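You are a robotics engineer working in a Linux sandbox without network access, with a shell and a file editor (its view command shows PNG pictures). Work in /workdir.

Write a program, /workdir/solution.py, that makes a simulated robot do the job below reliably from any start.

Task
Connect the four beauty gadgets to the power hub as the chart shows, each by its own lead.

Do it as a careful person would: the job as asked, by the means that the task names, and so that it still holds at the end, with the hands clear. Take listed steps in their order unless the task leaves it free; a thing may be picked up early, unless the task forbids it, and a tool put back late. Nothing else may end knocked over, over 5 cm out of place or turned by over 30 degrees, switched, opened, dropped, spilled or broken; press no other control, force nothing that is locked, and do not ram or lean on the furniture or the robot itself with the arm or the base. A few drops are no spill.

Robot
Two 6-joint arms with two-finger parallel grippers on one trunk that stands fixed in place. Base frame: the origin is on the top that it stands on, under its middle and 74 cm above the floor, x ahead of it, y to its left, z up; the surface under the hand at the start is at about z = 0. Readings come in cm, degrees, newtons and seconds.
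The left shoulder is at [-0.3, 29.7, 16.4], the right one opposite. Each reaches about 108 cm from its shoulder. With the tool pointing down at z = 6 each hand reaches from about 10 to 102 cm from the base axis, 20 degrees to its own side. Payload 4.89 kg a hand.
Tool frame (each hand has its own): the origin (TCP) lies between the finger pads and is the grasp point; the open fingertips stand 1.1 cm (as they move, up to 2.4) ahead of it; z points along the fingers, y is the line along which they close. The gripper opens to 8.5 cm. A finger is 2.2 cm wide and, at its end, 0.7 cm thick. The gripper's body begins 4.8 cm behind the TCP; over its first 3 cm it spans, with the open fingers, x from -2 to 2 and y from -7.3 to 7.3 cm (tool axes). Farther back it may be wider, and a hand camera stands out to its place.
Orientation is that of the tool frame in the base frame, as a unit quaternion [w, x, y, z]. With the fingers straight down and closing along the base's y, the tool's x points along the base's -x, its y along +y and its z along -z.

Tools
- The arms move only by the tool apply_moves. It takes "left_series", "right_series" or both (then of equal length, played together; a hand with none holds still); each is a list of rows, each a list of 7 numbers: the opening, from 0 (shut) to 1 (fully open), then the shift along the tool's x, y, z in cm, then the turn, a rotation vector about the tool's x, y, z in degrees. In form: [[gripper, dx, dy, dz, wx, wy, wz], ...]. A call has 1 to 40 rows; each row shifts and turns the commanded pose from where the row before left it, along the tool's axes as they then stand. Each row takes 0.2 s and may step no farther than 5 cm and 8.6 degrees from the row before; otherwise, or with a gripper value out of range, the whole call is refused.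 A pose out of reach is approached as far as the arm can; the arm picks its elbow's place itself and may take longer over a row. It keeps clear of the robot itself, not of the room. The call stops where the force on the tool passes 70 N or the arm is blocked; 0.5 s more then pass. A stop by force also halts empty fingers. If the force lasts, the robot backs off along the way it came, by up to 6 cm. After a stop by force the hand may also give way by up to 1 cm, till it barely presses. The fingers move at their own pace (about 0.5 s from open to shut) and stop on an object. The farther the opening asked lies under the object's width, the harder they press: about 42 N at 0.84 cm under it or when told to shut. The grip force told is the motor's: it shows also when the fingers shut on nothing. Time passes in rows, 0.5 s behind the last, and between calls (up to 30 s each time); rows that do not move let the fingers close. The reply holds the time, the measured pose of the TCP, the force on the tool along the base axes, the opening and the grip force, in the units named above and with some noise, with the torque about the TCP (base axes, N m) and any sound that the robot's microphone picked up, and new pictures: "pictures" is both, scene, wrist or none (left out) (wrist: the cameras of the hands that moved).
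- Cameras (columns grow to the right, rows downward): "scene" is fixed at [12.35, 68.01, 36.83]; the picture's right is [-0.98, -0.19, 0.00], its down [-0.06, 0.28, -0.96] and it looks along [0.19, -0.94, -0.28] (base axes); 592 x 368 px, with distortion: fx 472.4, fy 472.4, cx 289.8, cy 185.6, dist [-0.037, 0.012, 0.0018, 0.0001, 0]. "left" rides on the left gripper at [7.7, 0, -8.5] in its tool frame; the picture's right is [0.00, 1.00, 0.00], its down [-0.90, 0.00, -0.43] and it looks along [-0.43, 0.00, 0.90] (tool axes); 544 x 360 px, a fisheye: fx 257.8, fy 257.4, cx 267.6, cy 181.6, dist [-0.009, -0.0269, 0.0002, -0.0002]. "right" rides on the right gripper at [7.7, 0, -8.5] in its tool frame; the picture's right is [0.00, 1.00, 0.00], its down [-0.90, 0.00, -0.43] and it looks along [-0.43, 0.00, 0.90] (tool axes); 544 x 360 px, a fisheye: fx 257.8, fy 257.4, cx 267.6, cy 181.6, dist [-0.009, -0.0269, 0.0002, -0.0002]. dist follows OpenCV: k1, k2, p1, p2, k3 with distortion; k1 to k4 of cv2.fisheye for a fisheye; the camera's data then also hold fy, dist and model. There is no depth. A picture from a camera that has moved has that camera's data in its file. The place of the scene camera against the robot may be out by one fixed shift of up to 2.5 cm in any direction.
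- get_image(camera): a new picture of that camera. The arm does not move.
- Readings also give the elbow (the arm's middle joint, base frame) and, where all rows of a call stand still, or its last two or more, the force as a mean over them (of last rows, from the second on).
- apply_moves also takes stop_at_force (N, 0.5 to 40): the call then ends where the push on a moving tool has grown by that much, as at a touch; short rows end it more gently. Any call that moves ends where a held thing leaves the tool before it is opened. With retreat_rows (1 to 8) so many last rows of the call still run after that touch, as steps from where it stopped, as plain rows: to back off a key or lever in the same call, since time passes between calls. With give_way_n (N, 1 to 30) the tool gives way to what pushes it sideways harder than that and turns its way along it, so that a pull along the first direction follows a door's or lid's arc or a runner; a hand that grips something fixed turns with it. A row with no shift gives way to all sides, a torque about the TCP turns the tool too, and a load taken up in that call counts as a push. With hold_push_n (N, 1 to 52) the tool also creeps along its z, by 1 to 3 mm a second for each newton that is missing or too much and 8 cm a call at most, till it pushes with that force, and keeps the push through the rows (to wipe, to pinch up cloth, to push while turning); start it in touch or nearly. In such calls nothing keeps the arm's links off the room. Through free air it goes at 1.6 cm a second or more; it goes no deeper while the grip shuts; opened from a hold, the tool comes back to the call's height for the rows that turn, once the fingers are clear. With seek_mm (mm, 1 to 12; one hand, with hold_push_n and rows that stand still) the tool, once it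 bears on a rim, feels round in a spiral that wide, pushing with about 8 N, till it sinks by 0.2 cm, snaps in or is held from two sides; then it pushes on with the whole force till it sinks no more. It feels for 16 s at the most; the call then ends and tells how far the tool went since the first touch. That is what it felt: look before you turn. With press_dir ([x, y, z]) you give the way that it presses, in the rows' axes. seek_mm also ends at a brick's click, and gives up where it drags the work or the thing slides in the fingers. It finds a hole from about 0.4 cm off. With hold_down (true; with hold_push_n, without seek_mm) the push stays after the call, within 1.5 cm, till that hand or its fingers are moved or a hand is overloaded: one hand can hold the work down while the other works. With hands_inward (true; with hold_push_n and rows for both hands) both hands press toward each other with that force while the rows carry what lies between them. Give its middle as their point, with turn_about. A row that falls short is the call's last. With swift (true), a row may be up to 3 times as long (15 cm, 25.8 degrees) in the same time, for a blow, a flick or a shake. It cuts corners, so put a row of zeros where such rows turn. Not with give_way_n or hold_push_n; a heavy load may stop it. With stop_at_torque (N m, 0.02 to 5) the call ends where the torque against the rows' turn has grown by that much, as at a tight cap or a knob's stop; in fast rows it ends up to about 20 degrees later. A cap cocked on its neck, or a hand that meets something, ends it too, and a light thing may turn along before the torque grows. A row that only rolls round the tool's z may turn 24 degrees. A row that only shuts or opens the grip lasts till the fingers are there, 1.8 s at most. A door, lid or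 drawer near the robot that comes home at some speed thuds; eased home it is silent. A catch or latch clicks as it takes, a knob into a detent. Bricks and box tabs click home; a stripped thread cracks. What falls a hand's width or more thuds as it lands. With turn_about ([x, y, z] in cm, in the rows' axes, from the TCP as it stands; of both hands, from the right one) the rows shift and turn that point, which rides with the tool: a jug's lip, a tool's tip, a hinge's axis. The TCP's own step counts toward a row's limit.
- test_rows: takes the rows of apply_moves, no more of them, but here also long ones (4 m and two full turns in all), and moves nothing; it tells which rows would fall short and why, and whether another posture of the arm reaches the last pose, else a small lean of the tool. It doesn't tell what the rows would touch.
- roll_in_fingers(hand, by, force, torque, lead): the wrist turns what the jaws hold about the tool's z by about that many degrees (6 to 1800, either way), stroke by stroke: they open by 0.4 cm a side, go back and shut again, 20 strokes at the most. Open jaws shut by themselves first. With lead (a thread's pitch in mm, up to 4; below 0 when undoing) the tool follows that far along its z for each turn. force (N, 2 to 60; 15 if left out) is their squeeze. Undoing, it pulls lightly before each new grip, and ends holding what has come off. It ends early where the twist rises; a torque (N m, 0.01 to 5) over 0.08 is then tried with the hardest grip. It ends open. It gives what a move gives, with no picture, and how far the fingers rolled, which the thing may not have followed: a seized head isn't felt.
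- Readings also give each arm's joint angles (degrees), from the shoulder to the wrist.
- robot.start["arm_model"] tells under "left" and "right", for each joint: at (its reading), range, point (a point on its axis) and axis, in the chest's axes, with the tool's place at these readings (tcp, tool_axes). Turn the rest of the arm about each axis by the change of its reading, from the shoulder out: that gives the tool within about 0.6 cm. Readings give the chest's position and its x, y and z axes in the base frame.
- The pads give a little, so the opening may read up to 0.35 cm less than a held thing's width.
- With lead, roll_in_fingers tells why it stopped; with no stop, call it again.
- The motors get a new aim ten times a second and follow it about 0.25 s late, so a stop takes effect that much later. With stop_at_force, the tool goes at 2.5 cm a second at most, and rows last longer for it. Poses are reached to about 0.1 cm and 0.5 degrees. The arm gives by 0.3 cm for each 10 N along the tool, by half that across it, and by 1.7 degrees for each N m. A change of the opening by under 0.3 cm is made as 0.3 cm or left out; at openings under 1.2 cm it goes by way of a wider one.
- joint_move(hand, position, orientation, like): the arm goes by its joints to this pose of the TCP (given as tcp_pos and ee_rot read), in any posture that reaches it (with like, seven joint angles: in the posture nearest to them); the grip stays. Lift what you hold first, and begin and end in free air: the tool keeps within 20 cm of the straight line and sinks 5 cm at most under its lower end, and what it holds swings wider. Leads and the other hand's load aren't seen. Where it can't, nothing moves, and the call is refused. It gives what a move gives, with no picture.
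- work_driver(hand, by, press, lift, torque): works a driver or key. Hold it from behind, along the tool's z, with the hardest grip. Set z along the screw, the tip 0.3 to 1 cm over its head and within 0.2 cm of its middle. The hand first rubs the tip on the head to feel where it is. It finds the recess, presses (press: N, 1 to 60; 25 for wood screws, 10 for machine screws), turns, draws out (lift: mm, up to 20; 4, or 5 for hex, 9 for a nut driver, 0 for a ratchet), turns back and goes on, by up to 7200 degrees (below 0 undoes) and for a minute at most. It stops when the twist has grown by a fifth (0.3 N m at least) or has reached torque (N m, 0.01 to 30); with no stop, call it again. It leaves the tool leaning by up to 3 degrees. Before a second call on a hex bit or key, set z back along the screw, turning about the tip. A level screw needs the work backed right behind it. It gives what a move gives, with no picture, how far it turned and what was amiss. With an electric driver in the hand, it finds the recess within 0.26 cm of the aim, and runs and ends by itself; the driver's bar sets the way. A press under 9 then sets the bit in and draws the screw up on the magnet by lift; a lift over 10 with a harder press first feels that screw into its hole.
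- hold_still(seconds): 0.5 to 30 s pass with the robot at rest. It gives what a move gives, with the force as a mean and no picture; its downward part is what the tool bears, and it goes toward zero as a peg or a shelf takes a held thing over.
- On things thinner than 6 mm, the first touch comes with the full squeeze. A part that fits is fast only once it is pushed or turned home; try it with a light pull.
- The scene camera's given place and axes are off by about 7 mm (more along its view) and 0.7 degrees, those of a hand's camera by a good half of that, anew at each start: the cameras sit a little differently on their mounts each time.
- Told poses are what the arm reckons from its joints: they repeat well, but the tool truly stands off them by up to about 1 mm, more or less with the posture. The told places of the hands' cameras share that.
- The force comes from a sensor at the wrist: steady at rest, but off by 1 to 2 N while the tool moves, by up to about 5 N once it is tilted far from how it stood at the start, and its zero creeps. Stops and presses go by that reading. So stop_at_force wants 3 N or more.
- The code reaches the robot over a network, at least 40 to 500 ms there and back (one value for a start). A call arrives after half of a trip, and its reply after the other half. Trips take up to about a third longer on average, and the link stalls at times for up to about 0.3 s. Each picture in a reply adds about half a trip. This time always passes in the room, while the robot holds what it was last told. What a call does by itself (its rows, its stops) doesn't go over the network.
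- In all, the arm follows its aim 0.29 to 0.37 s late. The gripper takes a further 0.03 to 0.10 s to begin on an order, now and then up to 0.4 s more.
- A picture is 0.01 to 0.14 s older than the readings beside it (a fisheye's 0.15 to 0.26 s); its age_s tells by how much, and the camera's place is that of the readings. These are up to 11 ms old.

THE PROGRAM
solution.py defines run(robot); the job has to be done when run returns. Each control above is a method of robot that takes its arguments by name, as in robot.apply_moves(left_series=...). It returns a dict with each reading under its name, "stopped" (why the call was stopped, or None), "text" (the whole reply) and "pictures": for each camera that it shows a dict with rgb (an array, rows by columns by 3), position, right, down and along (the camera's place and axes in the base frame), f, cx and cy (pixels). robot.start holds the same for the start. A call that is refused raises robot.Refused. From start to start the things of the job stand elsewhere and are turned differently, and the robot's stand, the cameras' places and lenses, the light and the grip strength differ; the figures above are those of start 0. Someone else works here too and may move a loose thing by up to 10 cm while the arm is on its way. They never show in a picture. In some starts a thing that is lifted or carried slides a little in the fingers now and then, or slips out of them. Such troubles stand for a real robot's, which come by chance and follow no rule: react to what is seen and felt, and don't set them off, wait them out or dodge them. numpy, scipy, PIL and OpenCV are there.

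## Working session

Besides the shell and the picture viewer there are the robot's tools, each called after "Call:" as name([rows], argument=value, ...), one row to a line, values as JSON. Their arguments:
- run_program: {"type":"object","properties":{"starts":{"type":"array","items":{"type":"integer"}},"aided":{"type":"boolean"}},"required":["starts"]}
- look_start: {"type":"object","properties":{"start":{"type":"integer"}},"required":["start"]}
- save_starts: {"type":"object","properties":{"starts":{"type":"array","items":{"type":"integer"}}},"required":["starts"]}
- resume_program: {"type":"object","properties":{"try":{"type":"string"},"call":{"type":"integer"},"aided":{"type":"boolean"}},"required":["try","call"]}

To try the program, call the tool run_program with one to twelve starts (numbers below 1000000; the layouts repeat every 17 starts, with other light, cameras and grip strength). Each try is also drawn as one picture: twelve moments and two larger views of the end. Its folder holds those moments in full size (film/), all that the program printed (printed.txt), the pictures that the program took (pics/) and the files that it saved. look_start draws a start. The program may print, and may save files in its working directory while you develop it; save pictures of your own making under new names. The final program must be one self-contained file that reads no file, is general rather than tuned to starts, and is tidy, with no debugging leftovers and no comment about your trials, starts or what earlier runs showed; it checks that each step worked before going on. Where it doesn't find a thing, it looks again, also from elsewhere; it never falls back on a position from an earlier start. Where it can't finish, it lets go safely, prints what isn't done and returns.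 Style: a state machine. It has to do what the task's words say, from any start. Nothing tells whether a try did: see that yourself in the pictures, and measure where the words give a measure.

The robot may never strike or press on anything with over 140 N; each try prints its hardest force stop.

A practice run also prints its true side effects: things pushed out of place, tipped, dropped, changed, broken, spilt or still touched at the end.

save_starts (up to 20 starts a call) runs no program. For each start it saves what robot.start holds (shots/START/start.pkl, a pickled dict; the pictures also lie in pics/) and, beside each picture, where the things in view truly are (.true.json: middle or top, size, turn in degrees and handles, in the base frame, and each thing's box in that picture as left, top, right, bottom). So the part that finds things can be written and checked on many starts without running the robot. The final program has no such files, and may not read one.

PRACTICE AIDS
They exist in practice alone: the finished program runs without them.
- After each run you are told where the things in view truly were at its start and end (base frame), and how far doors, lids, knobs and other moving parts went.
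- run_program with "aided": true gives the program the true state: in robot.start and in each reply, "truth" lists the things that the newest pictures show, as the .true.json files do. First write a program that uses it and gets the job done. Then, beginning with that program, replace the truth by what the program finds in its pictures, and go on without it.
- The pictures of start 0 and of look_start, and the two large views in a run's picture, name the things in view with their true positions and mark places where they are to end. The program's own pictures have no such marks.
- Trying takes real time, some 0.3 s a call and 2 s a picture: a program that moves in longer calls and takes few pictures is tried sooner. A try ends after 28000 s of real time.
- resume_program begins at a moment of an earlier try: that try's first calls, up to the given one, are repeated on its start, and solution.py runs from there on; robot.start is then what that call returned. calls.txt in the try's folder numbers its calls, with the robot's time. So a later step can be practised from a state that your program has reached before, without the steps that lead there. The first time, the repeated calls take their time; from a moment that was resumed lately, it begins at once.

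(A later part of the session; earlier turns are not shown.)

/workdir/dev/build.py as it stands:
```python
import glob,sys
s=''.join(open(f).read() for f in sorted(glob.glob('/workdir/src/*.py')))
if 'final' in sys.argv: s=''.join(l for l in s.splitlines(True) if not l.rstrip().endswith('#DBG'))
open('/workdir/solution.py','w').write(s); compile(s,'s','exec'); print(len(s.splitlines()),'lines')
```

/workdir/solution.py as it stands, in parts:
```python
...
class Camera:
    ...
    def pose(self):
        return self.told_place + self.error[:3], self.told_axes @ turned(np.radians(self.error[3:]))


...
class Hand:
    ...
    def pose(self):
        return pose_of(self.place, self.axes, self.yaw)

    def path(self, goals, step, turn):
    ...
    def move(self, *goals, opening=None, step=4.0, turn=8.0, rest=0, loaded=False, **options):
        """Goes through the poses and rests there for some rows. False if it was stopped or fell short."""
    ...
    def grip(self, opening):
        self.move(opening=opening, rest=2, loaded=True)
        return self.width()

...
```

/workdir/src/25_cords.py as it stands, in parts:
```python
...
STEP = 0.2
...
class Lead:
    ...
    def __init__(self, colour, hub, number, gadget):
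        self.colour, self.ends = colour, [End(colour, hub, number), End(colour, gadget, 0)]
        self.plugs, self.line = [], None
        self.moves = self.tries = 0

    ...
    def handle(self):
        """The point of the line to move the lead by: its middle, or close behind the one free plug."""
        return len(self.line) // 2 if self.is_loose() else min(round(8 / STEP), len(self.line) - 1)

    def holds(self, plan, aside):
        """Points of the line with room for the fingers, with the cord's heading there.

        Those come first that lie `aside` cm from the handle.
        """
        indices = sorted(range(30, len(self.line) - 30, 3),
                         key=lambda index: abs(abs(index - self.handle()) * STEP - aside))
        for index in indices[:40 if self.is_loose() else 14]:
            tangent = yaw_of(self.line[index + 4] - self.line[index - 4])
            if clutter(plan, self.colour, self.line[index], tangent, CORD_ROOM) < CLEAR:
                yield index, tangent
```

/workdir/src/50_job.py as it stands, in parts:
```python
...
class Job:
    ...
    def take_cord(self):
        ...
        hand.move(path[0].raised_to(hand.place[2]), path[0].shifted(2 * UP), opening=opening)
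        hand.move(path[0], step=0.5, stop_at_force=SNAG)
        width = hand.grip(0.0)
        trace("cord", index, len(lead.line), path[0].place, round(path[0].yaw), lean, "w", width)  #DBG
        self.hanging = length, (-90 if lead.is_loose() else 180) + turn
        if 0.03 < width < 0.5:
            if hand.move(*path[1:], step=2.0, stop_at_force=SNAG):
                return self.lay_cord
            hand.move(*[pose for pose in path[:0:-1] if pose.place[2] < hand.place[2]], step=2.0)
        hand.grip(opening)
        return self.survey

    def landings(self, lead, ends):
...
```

```bash
cd /workdir && python3 - <<'EOF'
def sub(p,*pairs):
    s=open(p).read()
    for a,b in pairs:
        assert s.count(a)==1,(p,a,s.count(a))
        s=s.replace(a,b)
    open(p,'w').write(s)
sub('src/25_cords.py',
 ("        self.plugs, self.line = [], None\n","        self.plugs, self.line, self.failed_holds = [], None, []\n"),
 ("        Those come first that lie `aside` cm from the handle.\n","        Those come first that lie `aside` cm from the handle; places where a hold has failed are left out.\n"),
 ("""        indices = sorted(range(30, len(self.line) - 30, 3),
                         key=lambda index: abs(abs(index - self.handle()) * STEP - aside))
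""","""        indices = [index for index in range(30, len(self.line) - 30, 3)
                   if all(np.linalg.norm(self.line[index] - place) > 2.0 for place in self.failed_holds)]
        indices.sort(key=lambda index: abs(abs(index - self.handle()) * STEP - aside))
"""))
sub('src/50_job.py',
 ("""            hand.move(*[pose for pose in path[:0:-1] if pose.place[2] < hand.place[2]], step=2.0)
        hand.grip(opening)
""","""            hand.move(*[pose for pose in path[:0:-1] if pose.place[2] < hand.place[2]], step=2.0)
        lead.failed_holds.append(lead.line[index])
        hand.grip(opening)
"""))
EOF
python3 dev/build.py final; awk 'length>120' solution.py; grep -n "trace\|keep(\|spy\|pickle\|DBG\|open(" solution.py; sed -n 1,84p solution.py; grep -n "^class \|^def \|^# ---" solution.py | wc -l
```

```text
1655 lines
"""Connects the four beauty gadgets to the power hub as the chart shows."""
import itertools
from collections import namedtuple

import cv2
import numpy as np
from scipy import ndimage, sparse
from scipy.optimize import least_squares
from scipy.sparse import csgraph
from scipy.spatial.transform import Rotation

# The gripper (cm).
FINGER_HALF_WIDTH = 1.1
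OPEN_TIP = 1.1
SHUT_TIP = 2.4
FULL_OPENING = 8.5

# A plug is a metal tip, a body and a strain relief; its origin is the middle of the body's front (cm).
Kind = namedtuple("Kind", "name width height body tip relief socket_width socket_height")
BARREL = Kind("barrel", 1.2, 1.2, 2.6, 1.0, 1.0, 0.65, 0.65)
USB_A = Kind("USB-A", 1.8, 1.0, 2.55, 0.95, 1.0, 1.35, 0.6)
USB_C = Kind("USB-C", 1.4, 0.9, 2.5, 0.7, 1.0, 0.95, 0.35)
RELIEF_RADII = (0.38, 0.24)
LEAD_LENGTH = 40.0

# The devices: the base's width and hue (log red/green, log blue/green, against the table), the bay's place
# to the left of the hub's, the ports (place to the left of the face's middle, kind of plug), the upper part
# (its middle behind and to the left of the face's, its half depth and half width, its top) and the handle
# (its place, the height of the fingertips on it, its width, and the headings, lean and roll of a hand from above).
Model = namedtuple("Model", "name width hue bay ports top handle", defaults=(None,))
Top = namedtuple("Top", "depth across half_depth half_width height")
Handle = namedtuple("Handle", "depth across height width yaws lean roll")
HUB = Model("power hub", 15.6, (-0.09, 0.19), 0.0, ((5.4, BARREL), (1.8, USB_A), (-1.8, BARREL), (-5.4, USB_A)),
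            Top(5.0, 0.0, 5.0, 7.8, 6.2))
MIRROR = Model("lit mirror", 9.8, (-0.09, 0.16), 24.3, ((0.0, BARREL),),
               Top(6.3, 0.0, 1.6, 5.1, 20.9), Handle(6.4, 0.0, 15.8, 1.5, (-85.5,), 30.0, -9.2))
DRILL = Model("nail drill", 8.8, (0.30, 0.29), 13.7, ((0.0, BARREL),),
              Top(7.3, -2.2, 1.2, 1.2, 18.8), Handle(7.3, -2.2, 11.1, 1.7, (24.0, 35.0, -30.0), 10.0, 0.0))
WARMER = Model("wax warmer", 9.2, (0.07, 0.54), -13.9, ((0.0, USB_C),),
               Top(5.0, 0.0, 4.2, 4.2, 12.5), Handle(5.0, 0.0, 11.1, 1.95, (0.0, -25.0, 25.0), 10.0, 0.0))
WASHER = Model("brush washer", 9.2, (-0.59, 0.04), -24.5, ((0.0, USB_C),),
               Top(5.0, 0.0, 4.0, 4.0, 14.2))
MODELS = (HUB, MIRROR, DRILL, WARMER, WASHER)
BASE_DEPTH, BASE_HEIGHT, ROUNDING, PORT_HEIGHT = 10.0, 6.1, 1.3, 2.96

# Behind the devices lies a strip of table between a rail and the wall, and the chart stands on legs over it.
# In cm behind and to the left of the middle of the hub's face:
RAIL, WALL, CHART_EDGE, PAST_CHART = 11.2, 32.5, 16.5, 26.5
CHART_DEPTH, CHART_SLOPE = 8.4, 0.265  # the chart leans back, in a plane that meets the table at this depth
LANE = (22.1, 23.8)       # between these depths the left hand passes both the chart's leg and the wall
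HAND_OVER = (22.1, 2.0)   # a place under the chart that both hands reach

# The chart: for each of the hub's ports, the lead and the gadget.
CHART = (("red", MIRROR), ("blue", WARMER), ("black", DRILL), ("yellow", WASHER))

# How the work is done.
LEAN = 15.0            # degrees, of the fingers while they hold a plug
PRESS_LEAN = 4.0       # degrees, of the fingers while they push on the back of a plug's body
HOLD_AT = -1.45        # cm from the front of a plug's body: where the fingertips hold it
SIDE_GAP = 0.45        # cm between each open finger and what it is to take
CORD_ROOM = 0.8        # cm, the width that is allowed for a cord
CLEAR = 0.008          # the share of the fingers' place that other cords may cover
CARRY_HEIGHT = 4.5     # cm, of the fingertips with a plug
SNAG = 6.0             # N, a pull that means that a lead has caught on something
FIRM = 15.0            # N, a push that is more than a plug's friction in its port
MOST_PUSH = 55.0       # N
STIFFNESS = 26.0       # N/cm, of the arm behind a plug
MOST_TRIES = 10        # at the plugs of one lead
MOST_PRESSES = 6       # on the back of one plug
MOST_MOVES = 7         # of one lead by its cord
MOST_FETCHES = 14      # looks for gadgets that are not in their bays
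ARM_RADIUS = 10.0      # cm that the hand keeps from the middle of the other arm's base
ORDER = ("red", "yellow", "black", "blue")  # the outer gadgets first, unless a lead's place is free sooner
PARKED = [55.0, -5.0, 0.0, 45.0, 100.0, 90.0, 0.0]        # the right arm's joints, out of the way
REACHING = [40.0, 0.0, 0.0, 130.0, 25.0, -130.0, 10.0]    # and with the hand level under its wrist
SEARCH = ((0, 0), (0, 0.13), (0, -0.13), (0.13, 0), (-0.13, 0), (0, 0.28), (0, -0.28))
NUDGES = sorted(itertools.product((0, 0.35, -0.35, 0.7, -0.7), (0, -3.5, 3.5, -7, 7)),  # cm and degrees, over a bay
                key=lambda nudge: np.hypot(nudge[0], nudge[1] / 9))[1:]


# ---------------------------------------------------------------- geometry and pictures

DOWN = np.diag([-1.0, 1.0, -1.0])
UP = np.array([0.0, 0.0, 1.0])
55
```

```bash
cd /workdir && n=$(grep -n "^class Job" solution.py | cut -d: -f1); sed -n "$((n+78)),$((n+275))p" solution.py
```

```text
        for x in np.append(np.arange(nearest, easy, 4.0), max(nearest, easy)):
            pose = self.hand.camera_at([x, np.clip(place[1], -42, 32), height], -17.0)
            if x >= easy or self.is_clear(pose, FULL_OPENING) and self.hand.reaches(pose):
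                return self.look_from(pose)

    def look_at_face(self, place):
        """A view from the front, with a place on a device's face between the fingers."""
        return self.look_from(Pose(np.array([max(place[0] - 13, 27.0), max(place[1], -39.0), 15.0]), 0.0, 22.0))

    def look_along(self, x, offsets):
        """Views from high above, in a row along the devices."""
        ys = self.row.place[1] + np.array(offsets)
        return [self.look_down((x, y), 33.0) for y in ys[::1 if self.hand.place[1] > ys.mean() else -1]]

    def table_plan(self, views):
        return Plan(views, (-4.0, -54.0), (self.front() - 0.3, 44.0))

    def shows_home(self, end, view):
        """Whether the view shows the plug where it went home."""
        plug = end.plug().refine([view], SEATED)
        return plug.fit > 0.3 and np.linalg.norm(plug.place - end.port()) < 0.6

    # ---- states: getting ready

    def make_room(self):
        """Takes the right arm up and out of the way: the left one reaches everything."""
        self.hand.move(Pose(np.array([32.0, 10.0, 32.0]), 0.0, 0.0))
        self.right.move(Pose(np.array([42.0, self.right.place[1], 45.0]), 0.0, 0.0))
        self.right.swing(self.right.pose_at(PARKED), PARKED)
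        return self.calibrate

    def calibrate(self):
        views = [self.look_from(self.hand.camera_at([24.0, y, 31.0], -15.0)) for y in (10.0, -10.0, -28.0)]
        calibrate(views)
        learn_table_colour(views)
        return self.find_devices

    def find_devices(self):
        """Looks at the faces for free ports, also for those whose plugs were missed."""
        shift = np.array(SEARCH[self.fetches % len(SEARCH)]) * 25 * (self.stray is None)
        views = [self.look_from(Pose(np.append(shift + (28.0, y), 15.0), 0.0, 22.0)) for y in (-34.0, -14.0, 8.0)]
        found = {end.device: None for end in self.ends if not end.taken or end in self.missed}
        found = {device: find_device(views, device.model) for device in found}
        if self.row is None and found[self.hub]:
            places = [seen.place - [0, seen.model.bay, 0] for seen in found.values() if seen]
            self.row = Device(HUB, np.median(places, 0))
        for device, seen in found.items():
            if self.row and not seen:
                seen = find_device([self.look_at_face(self.bay(device.model).place)], device.model)
            if seen:
                device.place, device.yaw = seen.place, seen.yaw
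            elif device is not self.hub and all(end.device is not device for end in self.missed):
                device.place = None
        for end in self.missed:
            likeness = port_near(self.look_at_face(end.port()), end.port(), end.device.yaw, end.kind)[1]
            end.taken, end.home = likeness < 0.8, False
        self.port_lost = False
        if self.row and not self.strays():
            return self.survey
        self.fetches += 1
        if self.fetches > MOST_FETCHES:
            return self.row and self.survey
        if self.row is None:
            return self.find_devices
        if not all(device.is_found() for device in self.strays()):
            return self.search_behind
        self.stray = next((device for device in self.strays() if device.model.handle), None)
        return self.bring_home if self.stray else self.survey

    # ---- states: bringing a gadget back to its bay

    def search_behind(self):
        """Looks along the strip behind the rail, from its left end, for the nearest of the missing gadgets."""
        hand, row, self.stray = self.hand, self.row, None
        over_row = Pose(row.at(-2.5, 32.5, 36.0), -45.0, 15.0)
        if hand.place[0] < row.at(RAIL)[0]:
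            hand.move(over_row)
        views = [self.look_from(hand.camera_at(row.at(23.0, 41.5, 35.0), 20.0, -95.0))]
        corners = row.at(RAIL, -32.0)[:2], row.at(WALL - 0.5, 36.0)[:2]
        found = [find_by_outline(views, device.model, *corners) for device in self.strays() if device.model.handle]
        if any(found) and self.fetches <= MOST_FETCHES:
            nearest = max(filter(None, found), key=lambda device: device.place[1])
            across = max(nearest.place[1] - row.place[1] + 21, CHART_EDGE + 14)
            views.append(hand.look(hand.camera_at(row.at(23.5, across, 28.0), 20.0, -95.0)))
            self.stray = find_by_outline(views, nearest.model, *corners)
        if self.stray is None:
            hand.move(hand.pose().raised_to(36.0), over_row)
            return self.find_devices
        self.fetches += 1
        depth, across, _ = self.stray.handle() - row.place
        if self.top_holds() or across > PAST_CHART + 2:
            return self.bring_home
        in_reach = across > HAND_OVER[1] + 1.2 or across > HAND_OVER[1] - 2 and depth > LANE[0] - 1.2
        return self.draw_out if in_reach else self.hand_over

    def top_holds(self):
        """The hand's poses on the stray gadget from above, where it is and in its bay; None if there is no room."""
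        pairs = zip(self.stray.top_holds(), self.bay(self.stray.model).top_holds())
        return next((pair for pair in pairs if all(map(self.has_room, pair))), None)

    def move_stray(self, hand, opening, way_to, way_on, nudges=()):
        """Takes the stray gadget by its handle at the end of one way, sets it down at the end of another,
        and draws the open fingers back from it. Where it meets something, it is carried back to be set down."""
        width, hold = self.stray.model.handle.width, way_to[-1]
        hand.move(way_to[0], opening=opening, step=3.0)
        if hand.move(*way_to[1:], step=1.0, rest=1, stop_at_force=8):
            if abs(hand.grip(0.0) - width) < 0.4:
                hand.move(hold.shifted(0.4 * UP), step=0.2, rest=1, loaded=True)
                way = hand.path(way_on, 1.5, 8.0)
                if not hand.move(*way, loaded=True, stop_at_force=14) and hand.width() > width - 0.6:
                    back = way[int(np.argmin([np.linalg.norm(pose.place - hand.place) for pose in way]))::-1]
                    hand.move(*itertools.takewhile(lambda pose: pose.place[2] > hold.place[2] + 3.5, back),
                              rest=1, loaded=True, stop_at_force=20)
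                    nudges = ()
                if hand.width() > width - 0.6:
                    self.set_down(hand, hold.place[2], nudges)
            hand.grip(width + 1.6)
        hand.move(hand.pose().shifted(-7 * hand.axes[:, 2]), step=1.5, stop_at_force=12)

    def set_down(self, hand, height, nudges):
        """Lowers the held gadget. Where it comes to rest too high, on a divider, the nudged poses are tried."""

        def lower_from(pose):
            hand.move(hand.pose().raised_to(pose.place[2]), pose, step=0.8, loaded=True, stop_at_force=20)
            hand.move(hand.pose().raised_to(height), step=0.3, rest=1, loaded=True, stop_at_force=14)
            return hand.measured()[0][2] - height

        gaps = []
        for pose in [hand.pose(), *nudges]:
            gaps.append((lower_from(pose), pose))
            if gaps[-1][0] < 1.2:
                break
        else:
            lower_from(min(gaps, key=lambda gap: gap[0])[1])
        hand.move(hand.pose().raised_to(height), step=0.3, rest=1, stop_at_force=12)

    def hand_over(self):
        """The right hand reaches through under the chart and moves the gadget to where the left one gets at it."""
        right, handle = self.right, self.stray.handle()

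        def at(place, raised=0.0):
            turn = np.clip(place[1] - self.row.place[1] + 1.5, -8, 8)
            return on_table(place + [0.8, 0, 0], turn - 180, -84.0, handle[2] + raised)

        outside = at(handle * [0, 1, 0] + [self.front() + 4, 0, 0], 0.8)
        right.swing(outside.shifted(12 * UP), REACHING)
        self.move_stray(right, 5.5, [outside, at(handle - [4, 0, 0], 0.2), at(handle)],
                        [at(self.row.at(*HAND_OVER), 0.4)])
        outside = right.pose().shifted([outside.place[0] - right.place[0], 0, 0.5])
        right.move(outside, outside.shifted([-3, -3, 12]), step=2.0)
        right.swing(right.pose_at(PARKED), PARKED)
        return self.search_behind

    def draw_out(self):
        """The left hand reaches along the strip, within its lane, and carries the gadget out from behind the chart."""
        hand, row = self.hand, self.row
        (depth, across, _), height = self.stray.handle() - row.place, self.stray.model.handle.height
        past = 0.8 if self.stray.model is WARMER else 1.8

        def at(depth, across, raised=0.0):
            return on_table(row.at(depth, across) + past * heading(-98.0), -98.0, 52.0, height + raised)

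        near, far, end = np.clip(depth, LANE[0] * (across < CHART_EDGE), LANE[1]), LANE[1], PAST_CHART
        way_to = [at(far, max(end, across + 9), 8.0), at(far - 0.3, across + 9, 1.0),
                  at(near + 0.4, across + 3, 0.2), at(near, across)]
        self.move_stray(hand, 2 * abs(near - depth) + 4.5, way_to,
                        [at(far, across, 1.0), at(far, across + 0.5, 3.2), at(far, end, 3.2)])
        if hand.place[1] < way_to[0].place[1]:
            hand.move(way_to[0], step=2.0, stop_at_force=12)
        hand.move(hand.pose().raised_to(28.0))
        return self.search_behind

    def bring_home(self):
        """Takes the gadget from above, carries it past the chart to the front of the row and sets it into its bay."""
        hand, stray, holds = self.hand, self.stray, self.top_holds()

        def past_chart(pose):
            depth, across, _ = pose.place - self.row.place
            return pose.shifted([0, max(0.0, PAST_CHART - across) * (depth > RAIL), 0])

        if holds:
            hold, home = holds
            above = hold.shifted(-(stray.model.top.height - hold.place[2] + 6) * hold.axes()[:, 2])
            out = past_chart(hold.shifted(4 * UP))
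            before, hover = home.shifted([-11.5, 0, 4]), home.shifted([-0.15, 0, 3])
            across = before.shifted([0, out.place[1] - before.place[1], 0])
            behind = stray.place[0] > self.row.at(BASE_DEPTH / 2)[0]
            over = UP * behind * ((BASE_HEIGHT if stray.model is MIRROR else MIRROR.top.height) - 2)
            way_on = [hold.shifted(1.5 * UP), out, out.shifted(over), across.shifted(over), across, before, hover]
            middle = self.bay(stray.model).at(BASE_DEPTH / 2)
            nudges = [hover.turned_about(middle, turn).shifted([0, aside, 0]) for aside, turn in NUDGES]
            hand.move(hand.pose().raised_to(max(hand.place[2], 28.0)), past_chart(above).raised_to(28.0))
            self.move_stray(hand, 4.5 if behind else 6.5, [past_chart(above), above, hold], way_on, nudges)
        out = past_chart(hand.pose())
        high = out.raised_to(max(out.place[2], 28.0))
        hand.move(out, high, Pose(np.array([self.front() - 8, *high.place[1:]]), 0.0, 10.0), step=3.0)
        return self.find_devices
```

```bash
cd /workdir; cp solution.py dev/solution_final1.py; python3 -c "
import runpy; m=runpy.run_path('solution.py'); print('ok', 'run' in m)"
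```

```text
ok True
```

Call:
run_program(starts=[102,105,110,111,112,115,117,118,121,123,130,131])

```text
start 102: the program ran to its end; ended at 669 s after 271 calls; force stops 0; side effects: none; picture: runs/032_start102/film.png
truly, at the start (base frame, cm): red lead middle [20.2, -3.4, 0.2]; red plug middle [31.1, -5.7, 0.6], turned -84.0 degrees; red plug middle [30.3, 1.1, 0.6], turned -84.0 degrees; blue lead middle [21.2, 10.3, 0.2]; blue plug middle [30.6, 16.0, 0.5], turned -77.0 degrees; blue plug middle [32.0, 9.4, 0.5], turned -77.0 degrees; black lead middle [21.9, -31.9, 0.2]; black plug middle [32.9, -31.5, 0.6], turned -70.0 degrees; black plug middle [30.6, -25.1, 0.6], turned -70.0 degrees; yellow lead middle [22.6, -18.0, 0.2]; yellow plug middle [32.8, -13.7, 0.5], turned -85.0 degrees; yellow plug middle [33.2, -20.5, 0.5], turned -85.0 degrees; brush washer middle [47.5, -33.0, 7.1], turned -90.0 degrees; nail drill middle [47.5, 5.2, 9.4], turned -90.0 degrees; lit mirror middle [47.5, 15.8, 10.5], turned -90.0 degrees; wax warmer middle [47.5, -22.4, 6.3], turned -90.0 degrees
truly, at the end (base frame, cm): red lead middle [31.7, 6.3, 1.4]; red plug middle [41.3, -3.0, 3.0], turned -91.0 degrees; red plug middle [41.3, 15.8, 2.9], turned -91.0 degrees; blue lead middle [31.6, -14.1, 2.0]; blue plug middle [41.2, -6.6, 3.0], turned -90.0 degrees; blue plug middle [41.1, -22.4, 3.0], turned -90.0 degrees; black lead middle [31.4, -2.6, 1.5]; black plug middle [41.3, -10.2, 3.0], turned -90.0 degrees; black plug middle [41.3, 5.2, 3.0], turned -90.0 degrees; yellow lead middle [31.8, -23.4, 1.5]; yellow plug middle [41.2, -13.8, 3.0], turned -90.0 degrees; yellow plug middle [41.1, -33.0, 3.0], turned -90.0 degrees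; lit mirror middle [47.6, 15.8, 10.5], turned -90.0 degrees; nail drill middle [47.6, 5.2, 9.4], turned -90.0 degrees; purple pyjama top middle [52.8, 34.7, 4.4], its own corners (two of the hem, then the upper outer ends) [[62.2, 35.5, 0.4], [51.8, 32.9, 0.2], [60.9, 47.6, 1.2], [59.7, 28.8, 0.1]], the middle of its top edge [41.8, 37.9, 0.4], 12% lying open; power hub middle [47.6, -8.4, 3.1], turned -90.0 degrees

start 105: the program ran to its end; ended at 667 s after 287 calls; force stops 0; side effects: none; picture: runs/032_start105/film.png
truly, at the start (base frame, cm): red lead middle [26.8, -10.4, 0.3]; red plug middle [37.1, -14.5, 0.6], turned -94.0 degrees; red plug middle [37.6, -7.7, 0.6], turned -94.0 degrees; blue lead middle [20.5, 7.7, 0.2]; blue plug middle [28.5, 15.3, 0.5], turned -64.0 degrees; blue plug middle [31.4, 9.2, 0.5], turned -64.0 degrees; black lead middle [16.4, -25.7, 0.2]; black plug middle [26.8, -29.4, 0.6], turned -92.0 degrees; black plug middle [27.1, -22.6, 0.6], turned -92.0 degrees; yellow lead middle [20.1, -15.2, 0.2]; yellow plug middle [30.0, -10.2, 0.5], turned -81.0 degrees; yellow plug middle [30.9, -17.0, 0.5], turned -81.0 degrees; lit mirror middle [47.5, 15.8, 10.5], turned -90.0 degrees; nail drill middle [47.5, 5.2, 9.4], turned -90.0 degrees; brush washer middle [47.5, -33.0, 7.1], turned -90.0 degrees; power hub middle [47.5, -8.5, 3.1], turned -90.0 degrees
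truly, at the end (base frame, cm): red lead middle [31.8, 6.4, 1.3]; red plug middle [41.3, -3.1, 3.0], turned -91.0 degrees; red plug middle [41.3, 15.8, 3.0], turned -90.0 degrees; blue lead middle [31.8, -14.5, 1.9]; blue plug middle [41.2, -6.7, 3.0], turned -90.0 degrees; blue plug middle [41.1, -22.4, 3.1], turned -90.0 degrees; black lead middle [31.4, -2.6, 1.3]; black plug middle [41.3, -10.3, 3.0], turned -90.0 degrees; black plug middle [41.3, 5.2, 3.0], turned -90.0 degrees; yellow lead middle [31.8, -23.4, 1.5]; yellow plug middle [41.2, -13.9, 3.0], turned -90.0 degrees; yellow plug middle [41.1, -33.0, 3.0], turned -90.0 degrees; lit mirror middle [47.6, 15.8, 10.5], turned -90.0 degrees; nail drill middle [47.6, 5.2, 9.4], turned -90.0 degrees; purple pyjama top middle [52.8, 34.7, 4.4], its own corners (two of the hem, then the upper outer ends) [[62.2, 35.5, 0.4], [51.8, 32.9, 0.2], [60.9, 47.6, 1.2], [59.7, 28.8, 0.1]], the middle of its top edge [41.8, 37.9, 0.4], 12% lying open; power hub middle [47.6, -8.5, 3.1], turned -90.0 degrees

start 110: the program ran to its end; ended at 890 s after 361 calls; force stops 0; side effects: none; picture: runs/032_start110/film.png
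truly, at the start (base frame, cm): red lead middle [24.0, 4.9, 0.2]; red plug middle [34.0, 0.2, 0.6], turned -97.0 degrees; red plug middle [34.9, 6.9, 0.6], turned -97.0 degrees; blue lead middle [13.9, 2.0, 0.3]; blue plug middle [24.5, 5.2, 0.5], turned -92.0 degrees; blue plug middle [24.2, -1.6, 0.5], turned -91.0 degrees; black lead middle [20.9, -25.9, 0.2]; black plug middle [30.5, -31.3, 0.6], turned -101.0 degrees; black plug middle [31.8, -24.6, 0.6], turned -101.0 degrees; yellow lead middle [26.2, -15.2, 0.2]; yellow plug middle [34.8, -8.3, 0.5], turned -69.0 degrees; yellow plug middle [37.1, -14.7, 0.5], turned -69.0 degrees; brush washer middle [47.5, -33.0, 7.1], turned -90.0 degrees; lit mirror middle [47.5, 15.8, 10.5], turned -90.0 degrees; nail drill middle [47.5, 5.2, 9.4], turned -90.0 degrees; wax warmer middle [47.5, -22.4, 6.3], turned -90.0 degrees
truly, at the end (base frame, cm): red lead middle [31.7, 6.4, 1.4]; red plug middle [41.3, -3.0, 3.0], turned -91.0 degrees; red plug middle [41.3, 15.8, 3.0], turned -89.0 degrees; blue lead middle [32.5, -14.0, 2.3]; blue plug middle [41.2, -6.6, 3.0], turned -90.0 degrees; blue plug middle [41.1, -22.4, 3.0], turned 90.0 degrees; black lead middle [31.4, -2.4, 1.5]; black plug middle [41.3, -10.2, 3.0], turned -91.0 degrees; black plug middle [41.3, 5.2, 3.0], turned -90.0 degrees; yellow lead middle [31.8, -23.4, 1.5]; yellow plug middle [41.2, -13.9, 3.0], turned -90.0 degrees; yellow plug middle [41.1, -33.0, 3.0], turned -90.0 degrees; brush washer middle [47.6, -33.0, 7.1], turned -90.0 degrees; wax warmer middle [47.6, -22.4, 6.3], turned -90.0 degrees; power hub middle [47.6, -8.4, 3.1], turned -90.0 degrees

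start 111: the program ran to its end; ended at 756 s after 265 calls; force stops 0; side effects: none; picture: runs/032_start111/film.png
truly, at the start (base frame, cm): red lead middle [26.6, -9.6, 0.2]; red plug middle [36.8, -14.2, 0.6], turned -97.0 degrees; red plug middle [37.3, -7.4, 0.6], turned -99.0 degrees; blue lead middle [22.0, 11.3, 0.2]; blue plug middle [30.1, 18.8, 0.5], turned -65.0 degrees; blue plug middle [32.8, 12.6, 0.5], turned -65.0 degrees; black lead middle [26.3, -26.9, 0.2]; black plug middle [35.2, -33.5, 0.6], turned -109.0 degrees; black plug middle [37.4, -27.1, 0.6], turned -109.0 degrees; yellow lead middle [20.6, -9.8, 0.3]; yellow plug middle [31.7, -9.7, 0.5], turned -106.0 degrees; yellow plug middle [29.5, -16.0, 0.5], turned -105.0 degrees; brush washer middle [47.5, -33.0, 7.1], turned -90.0 degrees; wax warmer middle [47.5, -22.4, 6.3], turned -90.0 degrees; lit mirror middle [47.5, 15.8, 10.5], turned -90.0 degrees; nail drill middle [47.5, 5.2, 9.4], turned -90.0 degrees
truly, at the end (base frame, cm): red lead middle [31.7, 6.4, 1.3]; red plug middle [41.3, -3.1, 3.0], turned -90.0 degrees; red plug middle [41.2, 15.8, 2.9], turned -90.0 degrees; blue lead middle [31.5, -14.2, 1.8]; blue plug middle [41.2, -6.7, 3.0], turned -90.0 degrees; blue plug middle [41.1, -22.4, 3.0], turned -90.0 degrees; black lead middle [31.4, -2.6, 1.3]; black plug middle [41.3, -10.3, 3.0], turned -90.0 degrees; black plug middle [41.3, 5.2, 3.0], turned -90.0 degrees; yellow lead middle [31.7, -23.3, 1.4]; yellow plug middle [41.2, -13.9, 3.0], turned -89.0 degrees; yellow plug middle [41.1, -33.0, 2.9], turned -92.0 degrees; lit mirror middle [47.6, 15.8, 10.5], turned -90.0 degrees; nail drill middle [47.6, 5.2, 9.4], turned -90.0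 degrees; purple pyjama top middle [52.8, 34.8, 4.4], its own corners (two of the hem, then the upper outer ends) [[62.2, 35.6, 0.4], [51.8, 32.9, 0.2], [60.9, 47.6, 1.2], [59.7, 28.8, 0.1]], the middle of its top edge [41.8, 37.9, 0.4], 12% lying open; power hub middle [47.6, -8.5, 3.1], turned -90.0 degrees

start 112: the program ran to its end; ended at 1025 s after 439 calls; force stops 0; side effects: none; picture: runs/032_start112/film.png
truly, at the start (base frame, cm): red lead middle [26.3, -6.7, 0.2]; red plug middle [37.0, -9.3, 0.6], turned -86.0 degrees; red plug middle [36.6, -2.6, 0.6], turned -86.0 degrees; blue lead middle [24.9, 22.9, 0.2]; blue plug middle [35.6, 20.2, 0.5], turned -122.0 degrees; blue plug middle [31.9, 14.5, 0.5], turned -122.0 degrees; black lead middle [23.1, -23.5, 0.2]; black plug middle [31.2, -31.4, 0.6], turned -121.0 degrees; black plug middle [33.7, -25.3, 0.6], turned -117.0 degrees; yellow lead middle [25.2, -13.4, 0.4]; yellow plug middle [36.5, -13.1, 0.5], turned -96.0 degrees; yellow plug middle [34.3, -18.4, 0.5], turned -103.0 degrees; lit mirror middle [47.5, 15.8, 10.5], turned -90.0 degrees; nail drill middle [47.5, 5.2, 9.4], turned -90.0 degrees; brush washer middle [47.5, -33.0, 7.1], turned -90.0 degrees; power hub middle [47.5, -8.5, 3.1], turned -90.0 degrees
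truly, at the end (base frame, cm): red lead middle [31.7, 6.3, 1.3]; red plug middle [41.3, -3.0, 3.0], turned -91.0 degrees; red plug middle [41.3, 15.8, 2.9], turned -89.0 degrees; blue lead middle [31.3, -14.2, 1.7]; blue plug middle [41.2, -6.6, 3.0], turned -90.0 degrees; blue plug middle [41.0, -22.4, 3.1], turned -91.0 degrees; black lead middle [31.4, -2.5, 1.3]; black plug middle [41.3, -10.2, 3.0], turned -90.0 degrees; yellow lead middle [31.8, -23.3, 1.5]; yellow plug middle [41.2, -13.8, 3.0], turned -90.0 degrees; yellow plug middle [41.1, -33.0, 3.0], turned -91.0 degrees; lit mirror middle [47.6, 15.8, 10.5], turned -90.0 degrees; nail drill middle [47.6, 5.2, 9.4], turned -90.0 degrees; purple pyjama top middle [52.8, 34.7, 4.4], its own corners (two of the hem, then the upper outer ends) [[62.2, 35.5, 0.4], [51.8, 32.9, 0.2], [60.9, 47.6, 1.2], [59.7, 28.8, 0.1]], the middle of its top edge [41.8, 37.9, 0.4], 12% lying open; power hub middle [47.6, -8.4, 3.1], turned -90.0 degrees

start 115: the program ran to its end; ended at 535 s after 230 calls; force stops 0; side effects: none; picture: runs/032_start115/film.png
truly, at the start (base frame, cm): red lead middle [25.6, -4.3, 0.2]; red plug middle [36.3, -7.0, 0.6], turned -86.0 degrees; red plug middle [35.8, -0.2, 0.6], turned -86.0 degrees; blue lead middle [15.3, 15.2, 0.2]; blue plug middle [25.9, 12.3, 0.5], turned -123.0 degrees; blue plug middle [22.1, 6.7, 0.5], turned -123.0 degrees; black lead middle [23.6, -36.1, 0.2]; black plug middle [34.6, -35.1, 0.6], turned -67.0 degrees; black plug middle [31.9, -28.8, 0.6], turned -67.0 degrees; yellow lead middle [24.5, -22.3, 0.2]; yellow plug middle [31.9, -14.1, 0.5], turned -61.0 degrees; yellow plug middle [35.2, -20.1, 0.5], turned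 -61.0 degrees; brush washer middle [47.5, -33.0, 7.1], turned -90.0 degrees; nail drill middle [47.5, 5.2, 9.4], turned -90.0 degrees; lit mirror middle [47.5, 15.8, 10.5], turned -90.0 degrees; power hub middle [47.5, -8.5, 3.1], turned -90.0 degrees
truly, at the end (base frame, cm): red lead middle [31.7, 6.4, 1.4]; red plug middle [41.3, -3.1, 3.0], turned -91.0 degrees; red plug middle [41.3, 15.8, 2.9], turned -90.0 degrees; blue lead middle [31.5, -13.9, 1.8]; blue plug middle [41.2, -6.7, 2.9], turned -90.0 degrees; blue plug middle [41.1, -22.4, 3.0], turned -90.0 degrees; black lead middle [31.4, -2.8, 1.4]; black plug middle [41.3, -10.3, 3.0], turned -90.0 degrees; black plug middle [41.3, 5.2, 3.0], turned -90.0 degrees; yellow lead middle [31.8, -23.4, 1.5]; yellow plug middle [41.2, -13.9, 3.0], turned -90.0 degrees; yellow plug middle [41.1, -33.0, 3.0], turned -90.0 degrees; power hub middle [47.6, -8.5, 3.1], turned -90.0 degrees; nail drill middle [47.6, 5.2, 9.4], turned -90.0 degrees; wax warmer middle [47.6, -22.4, 6.3], turned -90.0 degrees; lit mirror middle [47.6, 15.8, 10.5], turned -90.0 degrees

start 117: the program ran to its end; ended at 670 s after 267 calls; force stops 0; side effects: none; picture: runs/032_start117/film.png
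truly, at the start (base frame, cm): red lead middle [23.9, 7.1, 0.2]; red plug middle [32.5, 0.1, 0.6], turned -111.0 degrees; red plug middle [34.9, 6.5, 0.6], turned -111.0 degrees; blue lead middle [26.7, 18.5, 0.2]; blue plug middle [37.7, 19.5, 0.5], turned -103.0 degrees; blue plug middle [36.0, 12.9, 0.5], turned -103.0 degrees; black lead middle [27.3, -28.0, 0.2]; black plug middle [37.9, -31.1, 0.6], turned -88.0 degrees; black plug middle [37.7, -24.3, 0.6], turned -88.0 degrees; yellow lead middle [24.6, -17.6, 0.2]; yellow plug middle [31.3, -8.8, 0.5], turned -55.0 degrees; yellow plug middle [35.1, -14.4, 0.5], turned -55.0 degrees; lit mirror middle [47.5, 15.8, 10.5], turned -90.0 degrees; nail drill middle [47.5, 5.2, 9.4], turned -90.0 degrees; brush washer middle [47.5, -33.0, 7.1], turned -90.0 degrees; power hub middle [47.5, -8.5, 3.1], turned -90.0 degrees
truly, at the end (base frame, cm): red lead middle [31.7, 6.4, 1.4]; red plug middle [41.3, -3.1, 3.0], turned -91.0 degrees; red plug middle [41.3, 15.8, 3.0], turned -90.0 degrees; blue lead middle [32.3, -13.7, 2.2]; blue plug middle [41.2, -6.8, 2.9], turned -89.0 degrees; blue plug middle [41.1, -22.4, 3.1], turned -90.0 degrees; black lead middle [31.4, -2.6, 1.4]; black plug middle [41.3, -10.3, 3.0], turned -90.0 degrees; black plug middle [41.3, 5.2, 3.0], turned -90.0 degrees; yellow lead middle [31.8, -23.4, 1.4]; yellow plug middle [41.2, -14.0, 3.0], turned -90.0 degrees; yellow plug middle [41.1, -33.0, 3.0], turned -90.0 degrees; lit mirror middle [47.6, 15.8, 10.5], turned -90.0 degrees; nail drill middle [47.6, 5.2, 9.4], turned -90.0 degrees; purple pyjama top middle [52.8, 34.7, 4.4], its own corners (two of the hem, then the upper outer ends) [[62.2, 35.5, 0.4], [51.8, 32.9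, 0.2], [60.9, 47.6, 1.2], [59.7, 28.8, 0.1]], the middle of its top edge [41.8, 37.9, 0.4], 12% lying open; power hub middle [47.6, -8.6, 3.1], turned -90.0 degrees

start 118: the program ran to its end; ended at 641 s after 252 calls; force stops 0; side effects: none; picture: runs/032_start118/film.png
truly, at the start (base frame, cm): red lead middle [23.6, 3.7, 0.2]; red plug middle [33.6, -1.1, 0.6], turned -98.0 degrees; red plug middle [34.5, 5.7, 0.6], turned -98.0 degrees; blue lead middle [22.5, 12.8, 0.2]; blue plug middle [31.1, 19.7, 0.5], turned -69.0 degrees; blue plug middle [33.4, 13.3, 0.5], turned -69.0 degrees; black lead middle [22.3, -25.0, 0.2]; black plug middle [32.6, -28.9, 0.6], turned -93.0 degrees; black plug middle [32.9, -22.1, 0.6], turned -93.0 degrees; yellow lead middle [26.1, -16.8, 0.2]; yellow plug middle [35.5, -11.1, 0.5], turned -77.0 degrees; yellow plug middle [37.0, -17.7, 0.5], turned -77.0 degrees; nail drill middle [47.5, 5.2, 9.4], turned -90.0 degrees; brush washer middle [47.5, -33.0, 7.1], turned -90.0 degrees; lit mirror middle [47.5, 15.8, 10.5], turned -90.0 degrees; power hub middle [47.5, -8.5, 3.1], turned -90.0 degrees
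truly, at the end (base frame, cm): red lead middle [31.7, 6.3, 1.4]; red plug middle [41.3, -3.1, 3.0], turned -90.0 degrees; red plug middle [41.3, 15.8, 3.0], turned -89.0 degrees; blue lead middle [31.7, -14.7, 2.0]; blue plug middle [41.2, -6.7, 3.0], turned -90.0 degrees; blue plug middle [41.1, -22.4, 3.0], turned -89.0 degrees; black lead middle [31.4, -2.7, 1.3]; black plug middle [41.3, -10.3, 3.0], turned -90.0 degrees; black plug middle [41.2, 5.2, 2.9], turned -89.0 degrees; yellow lead middle [31.8, -23.4, 1.5]; yellow plug middle [41.2, -13.9, 3.0], turned -90.0 degrees; yellow plug middle [41.1, -33.0, 3.0], turned -90.0 degrees; lit mirror middle [47.6, 15.8, 10.5], turned -90.0 degrees; nail drill middle [47.6, 5.2, 9.4], turned -90.0 degrees; purple pyjama top middle [52.8, 34.8, 4.4], its own corners (two of the hem, then the upper outer ends) [[62.2, 35.6, 0.4], [51.8, 32.9, 0.2], [60.9, 47.6, 1.2], [59.7, 28.8, 0.1]], the middle of its top edge [41.8, 37.9, 0.4], 12% lying open; power hub middle [47.6, -8.5, 3.1], turned -90.0 degrees

start 121: the program ran to its end; ended at 925 s after 347 calls; force stops 0; side effects: none; picture: runs/032_start121/film.png
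truly, at the start (base frame, cm): red lead middle [27.9, 3.3, 0.2]; red plug middle [38.3, -0.1, 0.6], turned -92.0 degrees; red plug middle [38.6, 6.7, 0.6], turned -92.0 degrees; blue lead middle [19.0, 10.0, 0.2]; blue plug middle [29.1, 14.4, 0.5], turned -85.0 degrees; blue plug middle [29.6, 7.7, 0.5], turned -85.0 degrees; black lead middle [25.2, -32.1, 0.2]; black plug middle [36.2, -33.0, 0.6], turned -77.0 degrees; black plug middle [34.7, -26.4, 0.6], turned -77.0 degrees; yellow lead middle [26.1, -15.0, 0.2]; yellow plug middle [36.0, -10.2, 0.5], turned -82.0 degrees; yellow plug middle [36.8, -17.0, 0.5], turned -82.0 degrees; brush washer middle [47.5, -33.0, 7.1], turned -90.0 degrees; nail drill middle [59.5, -4.2, 9.4], turned -91.0 degrees; lit mirror middle [47.5, 15.8, 10.5], turned -90.0 degrees; power hub middle [47.5, -8.5, 3.1], turned -90.0 degrees
truly, at the end (base frame, cm): red lead middle [31.7, 6.2, 1.4]; red plug middle [41.3, -3.1, 3.0], turned -91.0 degrees; red plug middle [41.2, 15.8, 2.9], turned -89.0 degrees; blue lead middle [31.6, -13.6, 1.8]; blue plug middle [41.2, -6.7, 2.9], turned -90.0 degrees; blue plug middle [41.1, -22.4, 2.9], turned -91.0 degrees; black lead middle [31.4, -3.2, 1.5]; black plug middle [41.3, -10.3, 3.0], turned -91.0 degrees; black plug middle [41.3, 4.9, 2.9], turned -89.0 degrees; yellow lead middle [31.8, -23.4, 1.5]; yellow plug middle [41.2, -13.9, 3.0], turned -90.0 degrees; yellow plug middle [41.1, -33.0, 3.0], turned -90.0 degrees; lit mirror middle [47.6, 15.8, 10.5], turned -90.0 degrees; nail drill middle [47.6, 4.9, 9.4], turned -90.0 degrees; purple pyjama top middle [52.8, 34.7, 4.4], its own corners (two of the hem, then the upper outer ends) [[62.2, 35.5, 0.4], [51.8, 32.9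, 0.2], [60.9, 47.6, 1.2], [59.7, 28.8, 0.1]], the middle of its top edge [41.8, 37.9, 0.4], 12% lying open; power hub middle [47.6, -8.5, 3.1], turned -90.0 degrees

start 123: the program ran to its end; ended at 895 s after 314 calls; force stops 0; side effects: none; picture: runs/032_start123/film.png
truly, at the start (base frame, cm): red lead middle [26.5, -4.3, 0.5]; red plug middle [36.5, -8.9, 0.6], turned -94.0 degrees; red plug middle [37.0, -2.1, 0.6], turned -94.0 degrees; blue lead middle [16.4, 6.4, 0.2]; blue plug middle [27.4, 6.1, 0.5], turned -110.0 degrees; blue plug middle [25.0, -0.3, 0.5], turned -110.0 degrees; black lead middle [17.3, -26.4, 0.2]; black plug middle [27.5, -30.6, 0.6], turned -95.0 degrees; black plug middle [28.0, -23.8, 0.6], turned -95.0 degrees; yellow lead middle [26.4, -13.6, 0.2]; yellow plug middle [37.4, -14.0, 0.5], turned -110.0 degrees; yellow plug middle [35.0, -20.3, 0.5], turned -110.0 degrees; lit mirror middle [47.5, 15.8, 10.5], turned -90.0 degrees; brush washer middle [47.5, -33.0, 7.1], turned -90.0 degrees; nail drill middle [47.5, 5.2, 9.4], turned -90.0 degrees; purple pyjama top middle [52.8, 34.8, 4.4], its own corners (two of the hem, then the upper outer ends) [[62.2, 35.6, 0.4], [51.8, 32.9, 0.2], [60.9, 47.6, 1.2], [59.7, 28.8, 0.1]], the middle of its top edge [41.8, 37.9, 0.4], 12% lying open
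truly, at the end (base frame, cm): red lead middle [31.7, 6.5, 1.4]; red plug middle [41.3, -3.0, 3.0], turned -91.0 degrees; red plug middle [41.2, 15.8, 3.0], turned -89.0 degrees; blue lead middle [31.4, -13.9, 2.0]; blue plug middle [41.2, -6.6, 3.0], turned -90.0 degrees; blue plug middle [41.1, -22.5, 3.0], turned -92.0 degrees; black lead middle [31.4, -2.7, 1.4]; black plug middle [41.3, -10.2, 3.0], turned -90.0 degrees; black plug middle [41.3, 5.2, 3.0], turned -90.0 degrees; yellow lead middle [31.7, -23.3, 1.5]; yellow plug middle [41.3, -13.8, 3.0], turned -90.0 degrees; yellow plug middle [41.0, -33.0, 3.0], turned -91.0 degrees; lit mirror middle [47.5, 15.8, 10.5], turned -90.0 degrees; nail drill middle [47.6, 5.2, 9.4], turned -90.0 degrees; purple pyjama top middle [52.8, 34.8, 4.4], its own corners (two of the hem, then the upper outer ends) [[62.2, 35.6, 0.4], [51.8, 32.9, 0.2], [60.9, 47.6, 1.2], [59.7, 28.8, 0.1]], the middle of its top edge [41.8, 37.9, 0.4], 12% lying open; power hub middle [47.6, -8.4, 3.1], turned -90.0 degrees

start 130: the program ran to its end; ended at 686 s after 293 calls; force stops 0; side effects: none; picture: runs/032_start130/film.png
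truly, at the start (base frame, cm): red lead middle [19.3, -3.0, 0.2]; red plug middle [27.4, -10.6, 0.6], turned -115.0 degrees; red plug middle [30.2, -4.4, 0.6], turned -115.0 degrees; blue lead middle [7.5, -9.8, 0.2]; blue plug middle [16.5, -3.4, 0.5], turned -74.0 degrees; blue plug middle [18.4, -10.0, 0.5], turned -73.0 degrees; black lead middle [21.8, -29.1, 0.3]; black plug middle [29.2, -37.2, 0.6], turned -120.0 degrees; black plug middle [32.7, -31.3, 0.6], turned -120.0 degrees; yellow lead middle [16.5, -26.2, 0.3]; yellow plug middle [24.0, -18.1, 0.5], turned -61.0 degrees; yellow plug middle [27.2, -24.1, 0.5], turned -62.0 degrees; lit mirror middle [42.5, 5.8, 10.5], turned -90.0 degrees; brush washer middle [41.7, -43.2, 7.1], turned -88.0 degrees; nail drill middle [42.5, -4.8, 9.4], turned -90.0 degrees; wax warmer middle [42.5, -32.4, 6.3], turned -90.0 degrees
truly, at the end (base frame, cm): red lead middle [26.7, -3.9, 1.4]; red plug middle [36.3, -13.1, 3.0], turned -90.0 degrees; red plug middle [36.2, 5.8, 2.9], turned -89.0 degrees; blue lead middle [26.3, -24.6, 1.5]; blue plug middle [36.3, -16.7, 3.0], turned -90.0 degrees; blue plug middle [36.1, -32.4, 3.0], turned -90.0 degrees; black lead middle [26.4, -12.4, 1.4]; black plug middle [36.3, -20.3, 3.0], turned -90.0 degrees; black plug middle [36.3, -4.8, 3.0], turned -90.0 degrees; yellow lead middle [26.8, -33.6, 1.5]; yellow plug middle [36.0, -43.2, 3.0], turned -89.0 degrees; brush washer middle [42.5, -43.1, 7.1], turned -89.0 degrees; wax warmer middle [42.6, -32.4, 6.3], turned -90.0 degrees; power hub middle [42.6, -18.5, 3.1], turned -90.0 degrees; nail drill middle [42.6, -4.8, 9.4], turned -90.0 degrees

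start 131: the program ran to its end; ended at 952 s after 377 calls; force stops 0; side effects: none; picture: runs/032_start131/film.png
truly, at the start (base frame, cm): red lead middle [26.4, 2.4, 0.2]; red plug middle [36.9, -1.0, 0.6], turned -90.0 degrees; red plug middle [36.9, 5.8, 0.6], turned -90.0 degrees; blue lead middle [19.0, 15.3, 0.2]; blue plug middle [30.0, 16.2, 0.5], turned -103.0 degrees; blue plug middle [28.3, 9.6, 0.5], turned -103.0 degrees; black lead middle [27.0, -29.6, 0.2]; black plug middle [38.0, -30.6, 0.6], turned -77.0 degrees; black plug middle [36.5, -24.0, 0.6], turned -77.0 degrees; yellow lead middle [22.8, -13.3, 0.2]; yellow plug middle [33.3, -9.7, 0.5], turned -89.0 degrees; yellow plug middle [33.3, -16.5, 0.5], turned -89.0 degrees; brush washer middle [47.5, -33.0, 7.1], turned -90.0 degrees; lit mirror middle [59.8, 11.6, 10.5], turned -91.0 degrees; nail drill middle [47.5, 5.2, 9.4], turned -90.0 degrees; power hub middle [47.5, -8.5, 3.1], turned -90.0 degrees
truly, at the end (base frame, cm): red lead middle [31.7, 6.2, 1.4]; red plug middle [41.3, -3.1, 3.0], turned -90.0 degrees; red plug middle [41.3, 15.7, 3.0], turned -89.0 degrees; blue lead middle [31.5, -14.3, 1.8]; blue plug middle [41.2, -6.6, 2.9], turned -92.0 degrees; blue plug middle [41.1, -22.5, 2.9], turned -92.0 degrees; black lead middle [31.4, -2.4, 1.3]; black plug middle [41.3, -10.3, 3.0], turned -91.0 degrees; black plug middle [41.3, 5.2, 3.0], turned -90.0 degrees; yellow lead middle [31.8, -23.5, 1.4]; yellow plug middle [41.2, -13.9, 3.0], turned -89.0 degrees; yellow plug middle [41.1, -33.0, 3.0], turned -90.0 degrees; power hub middle [47.6, -8.5, 3.1], turned -90.0 degrees; nail drill middle [47.6, 5.2, 9.4], turned -90.0 degrees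; wax warmer middle [47.6, -22.6, 6.3], turned -90.0 degrees; lit mirror middle [47.6, 15.7, 10.5], turned -90.0 degrees
```

```bash
cd /workdir; ls runs | tail -20; ls runs/032_start112 runs/032_start130 runs/032_start110; ls runs/032_start112/pics | tail -8; ls runs/032_start130/pics | tail -8; ls runs/032_start110/pics | tail -8; wc -l solution.py; cmp solution.py dev/solution_final1.py && echo same
```

```text
030_start107
030_start108
030_start109
030_start113
030_start114
030_start116
030_start46
031_start113
032_start102
032_start105
032_start110
032_start111
032_start112
032_start115
032_start117
032_start118
032_start121
032_start123
032_start130
032_start131
runs/032_start110:
calls.txt
film
film.png
pics
printed.txt
solution.py

runs/032_start112:
calls.txt
film
film.png
pics
printed.txt
solution.py

runs/032_start130:
calls.txt
film
film.png
pics
printed.txt
solution.py
484_left.json
484_left.png
485_left.json
485_left.png
486_left.json
486_left.png
488_left.json
488_left.png
331_left.json
331_left.png
332_left.json
332_left.png
333_left.json
333_left.png
335_left.json
335_left.png
405_left.json
405_left.png
406_left.json
406_left.png
407_left.json
407_left.png
408_left.json
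408_left.png
1655 solution.py
same
```

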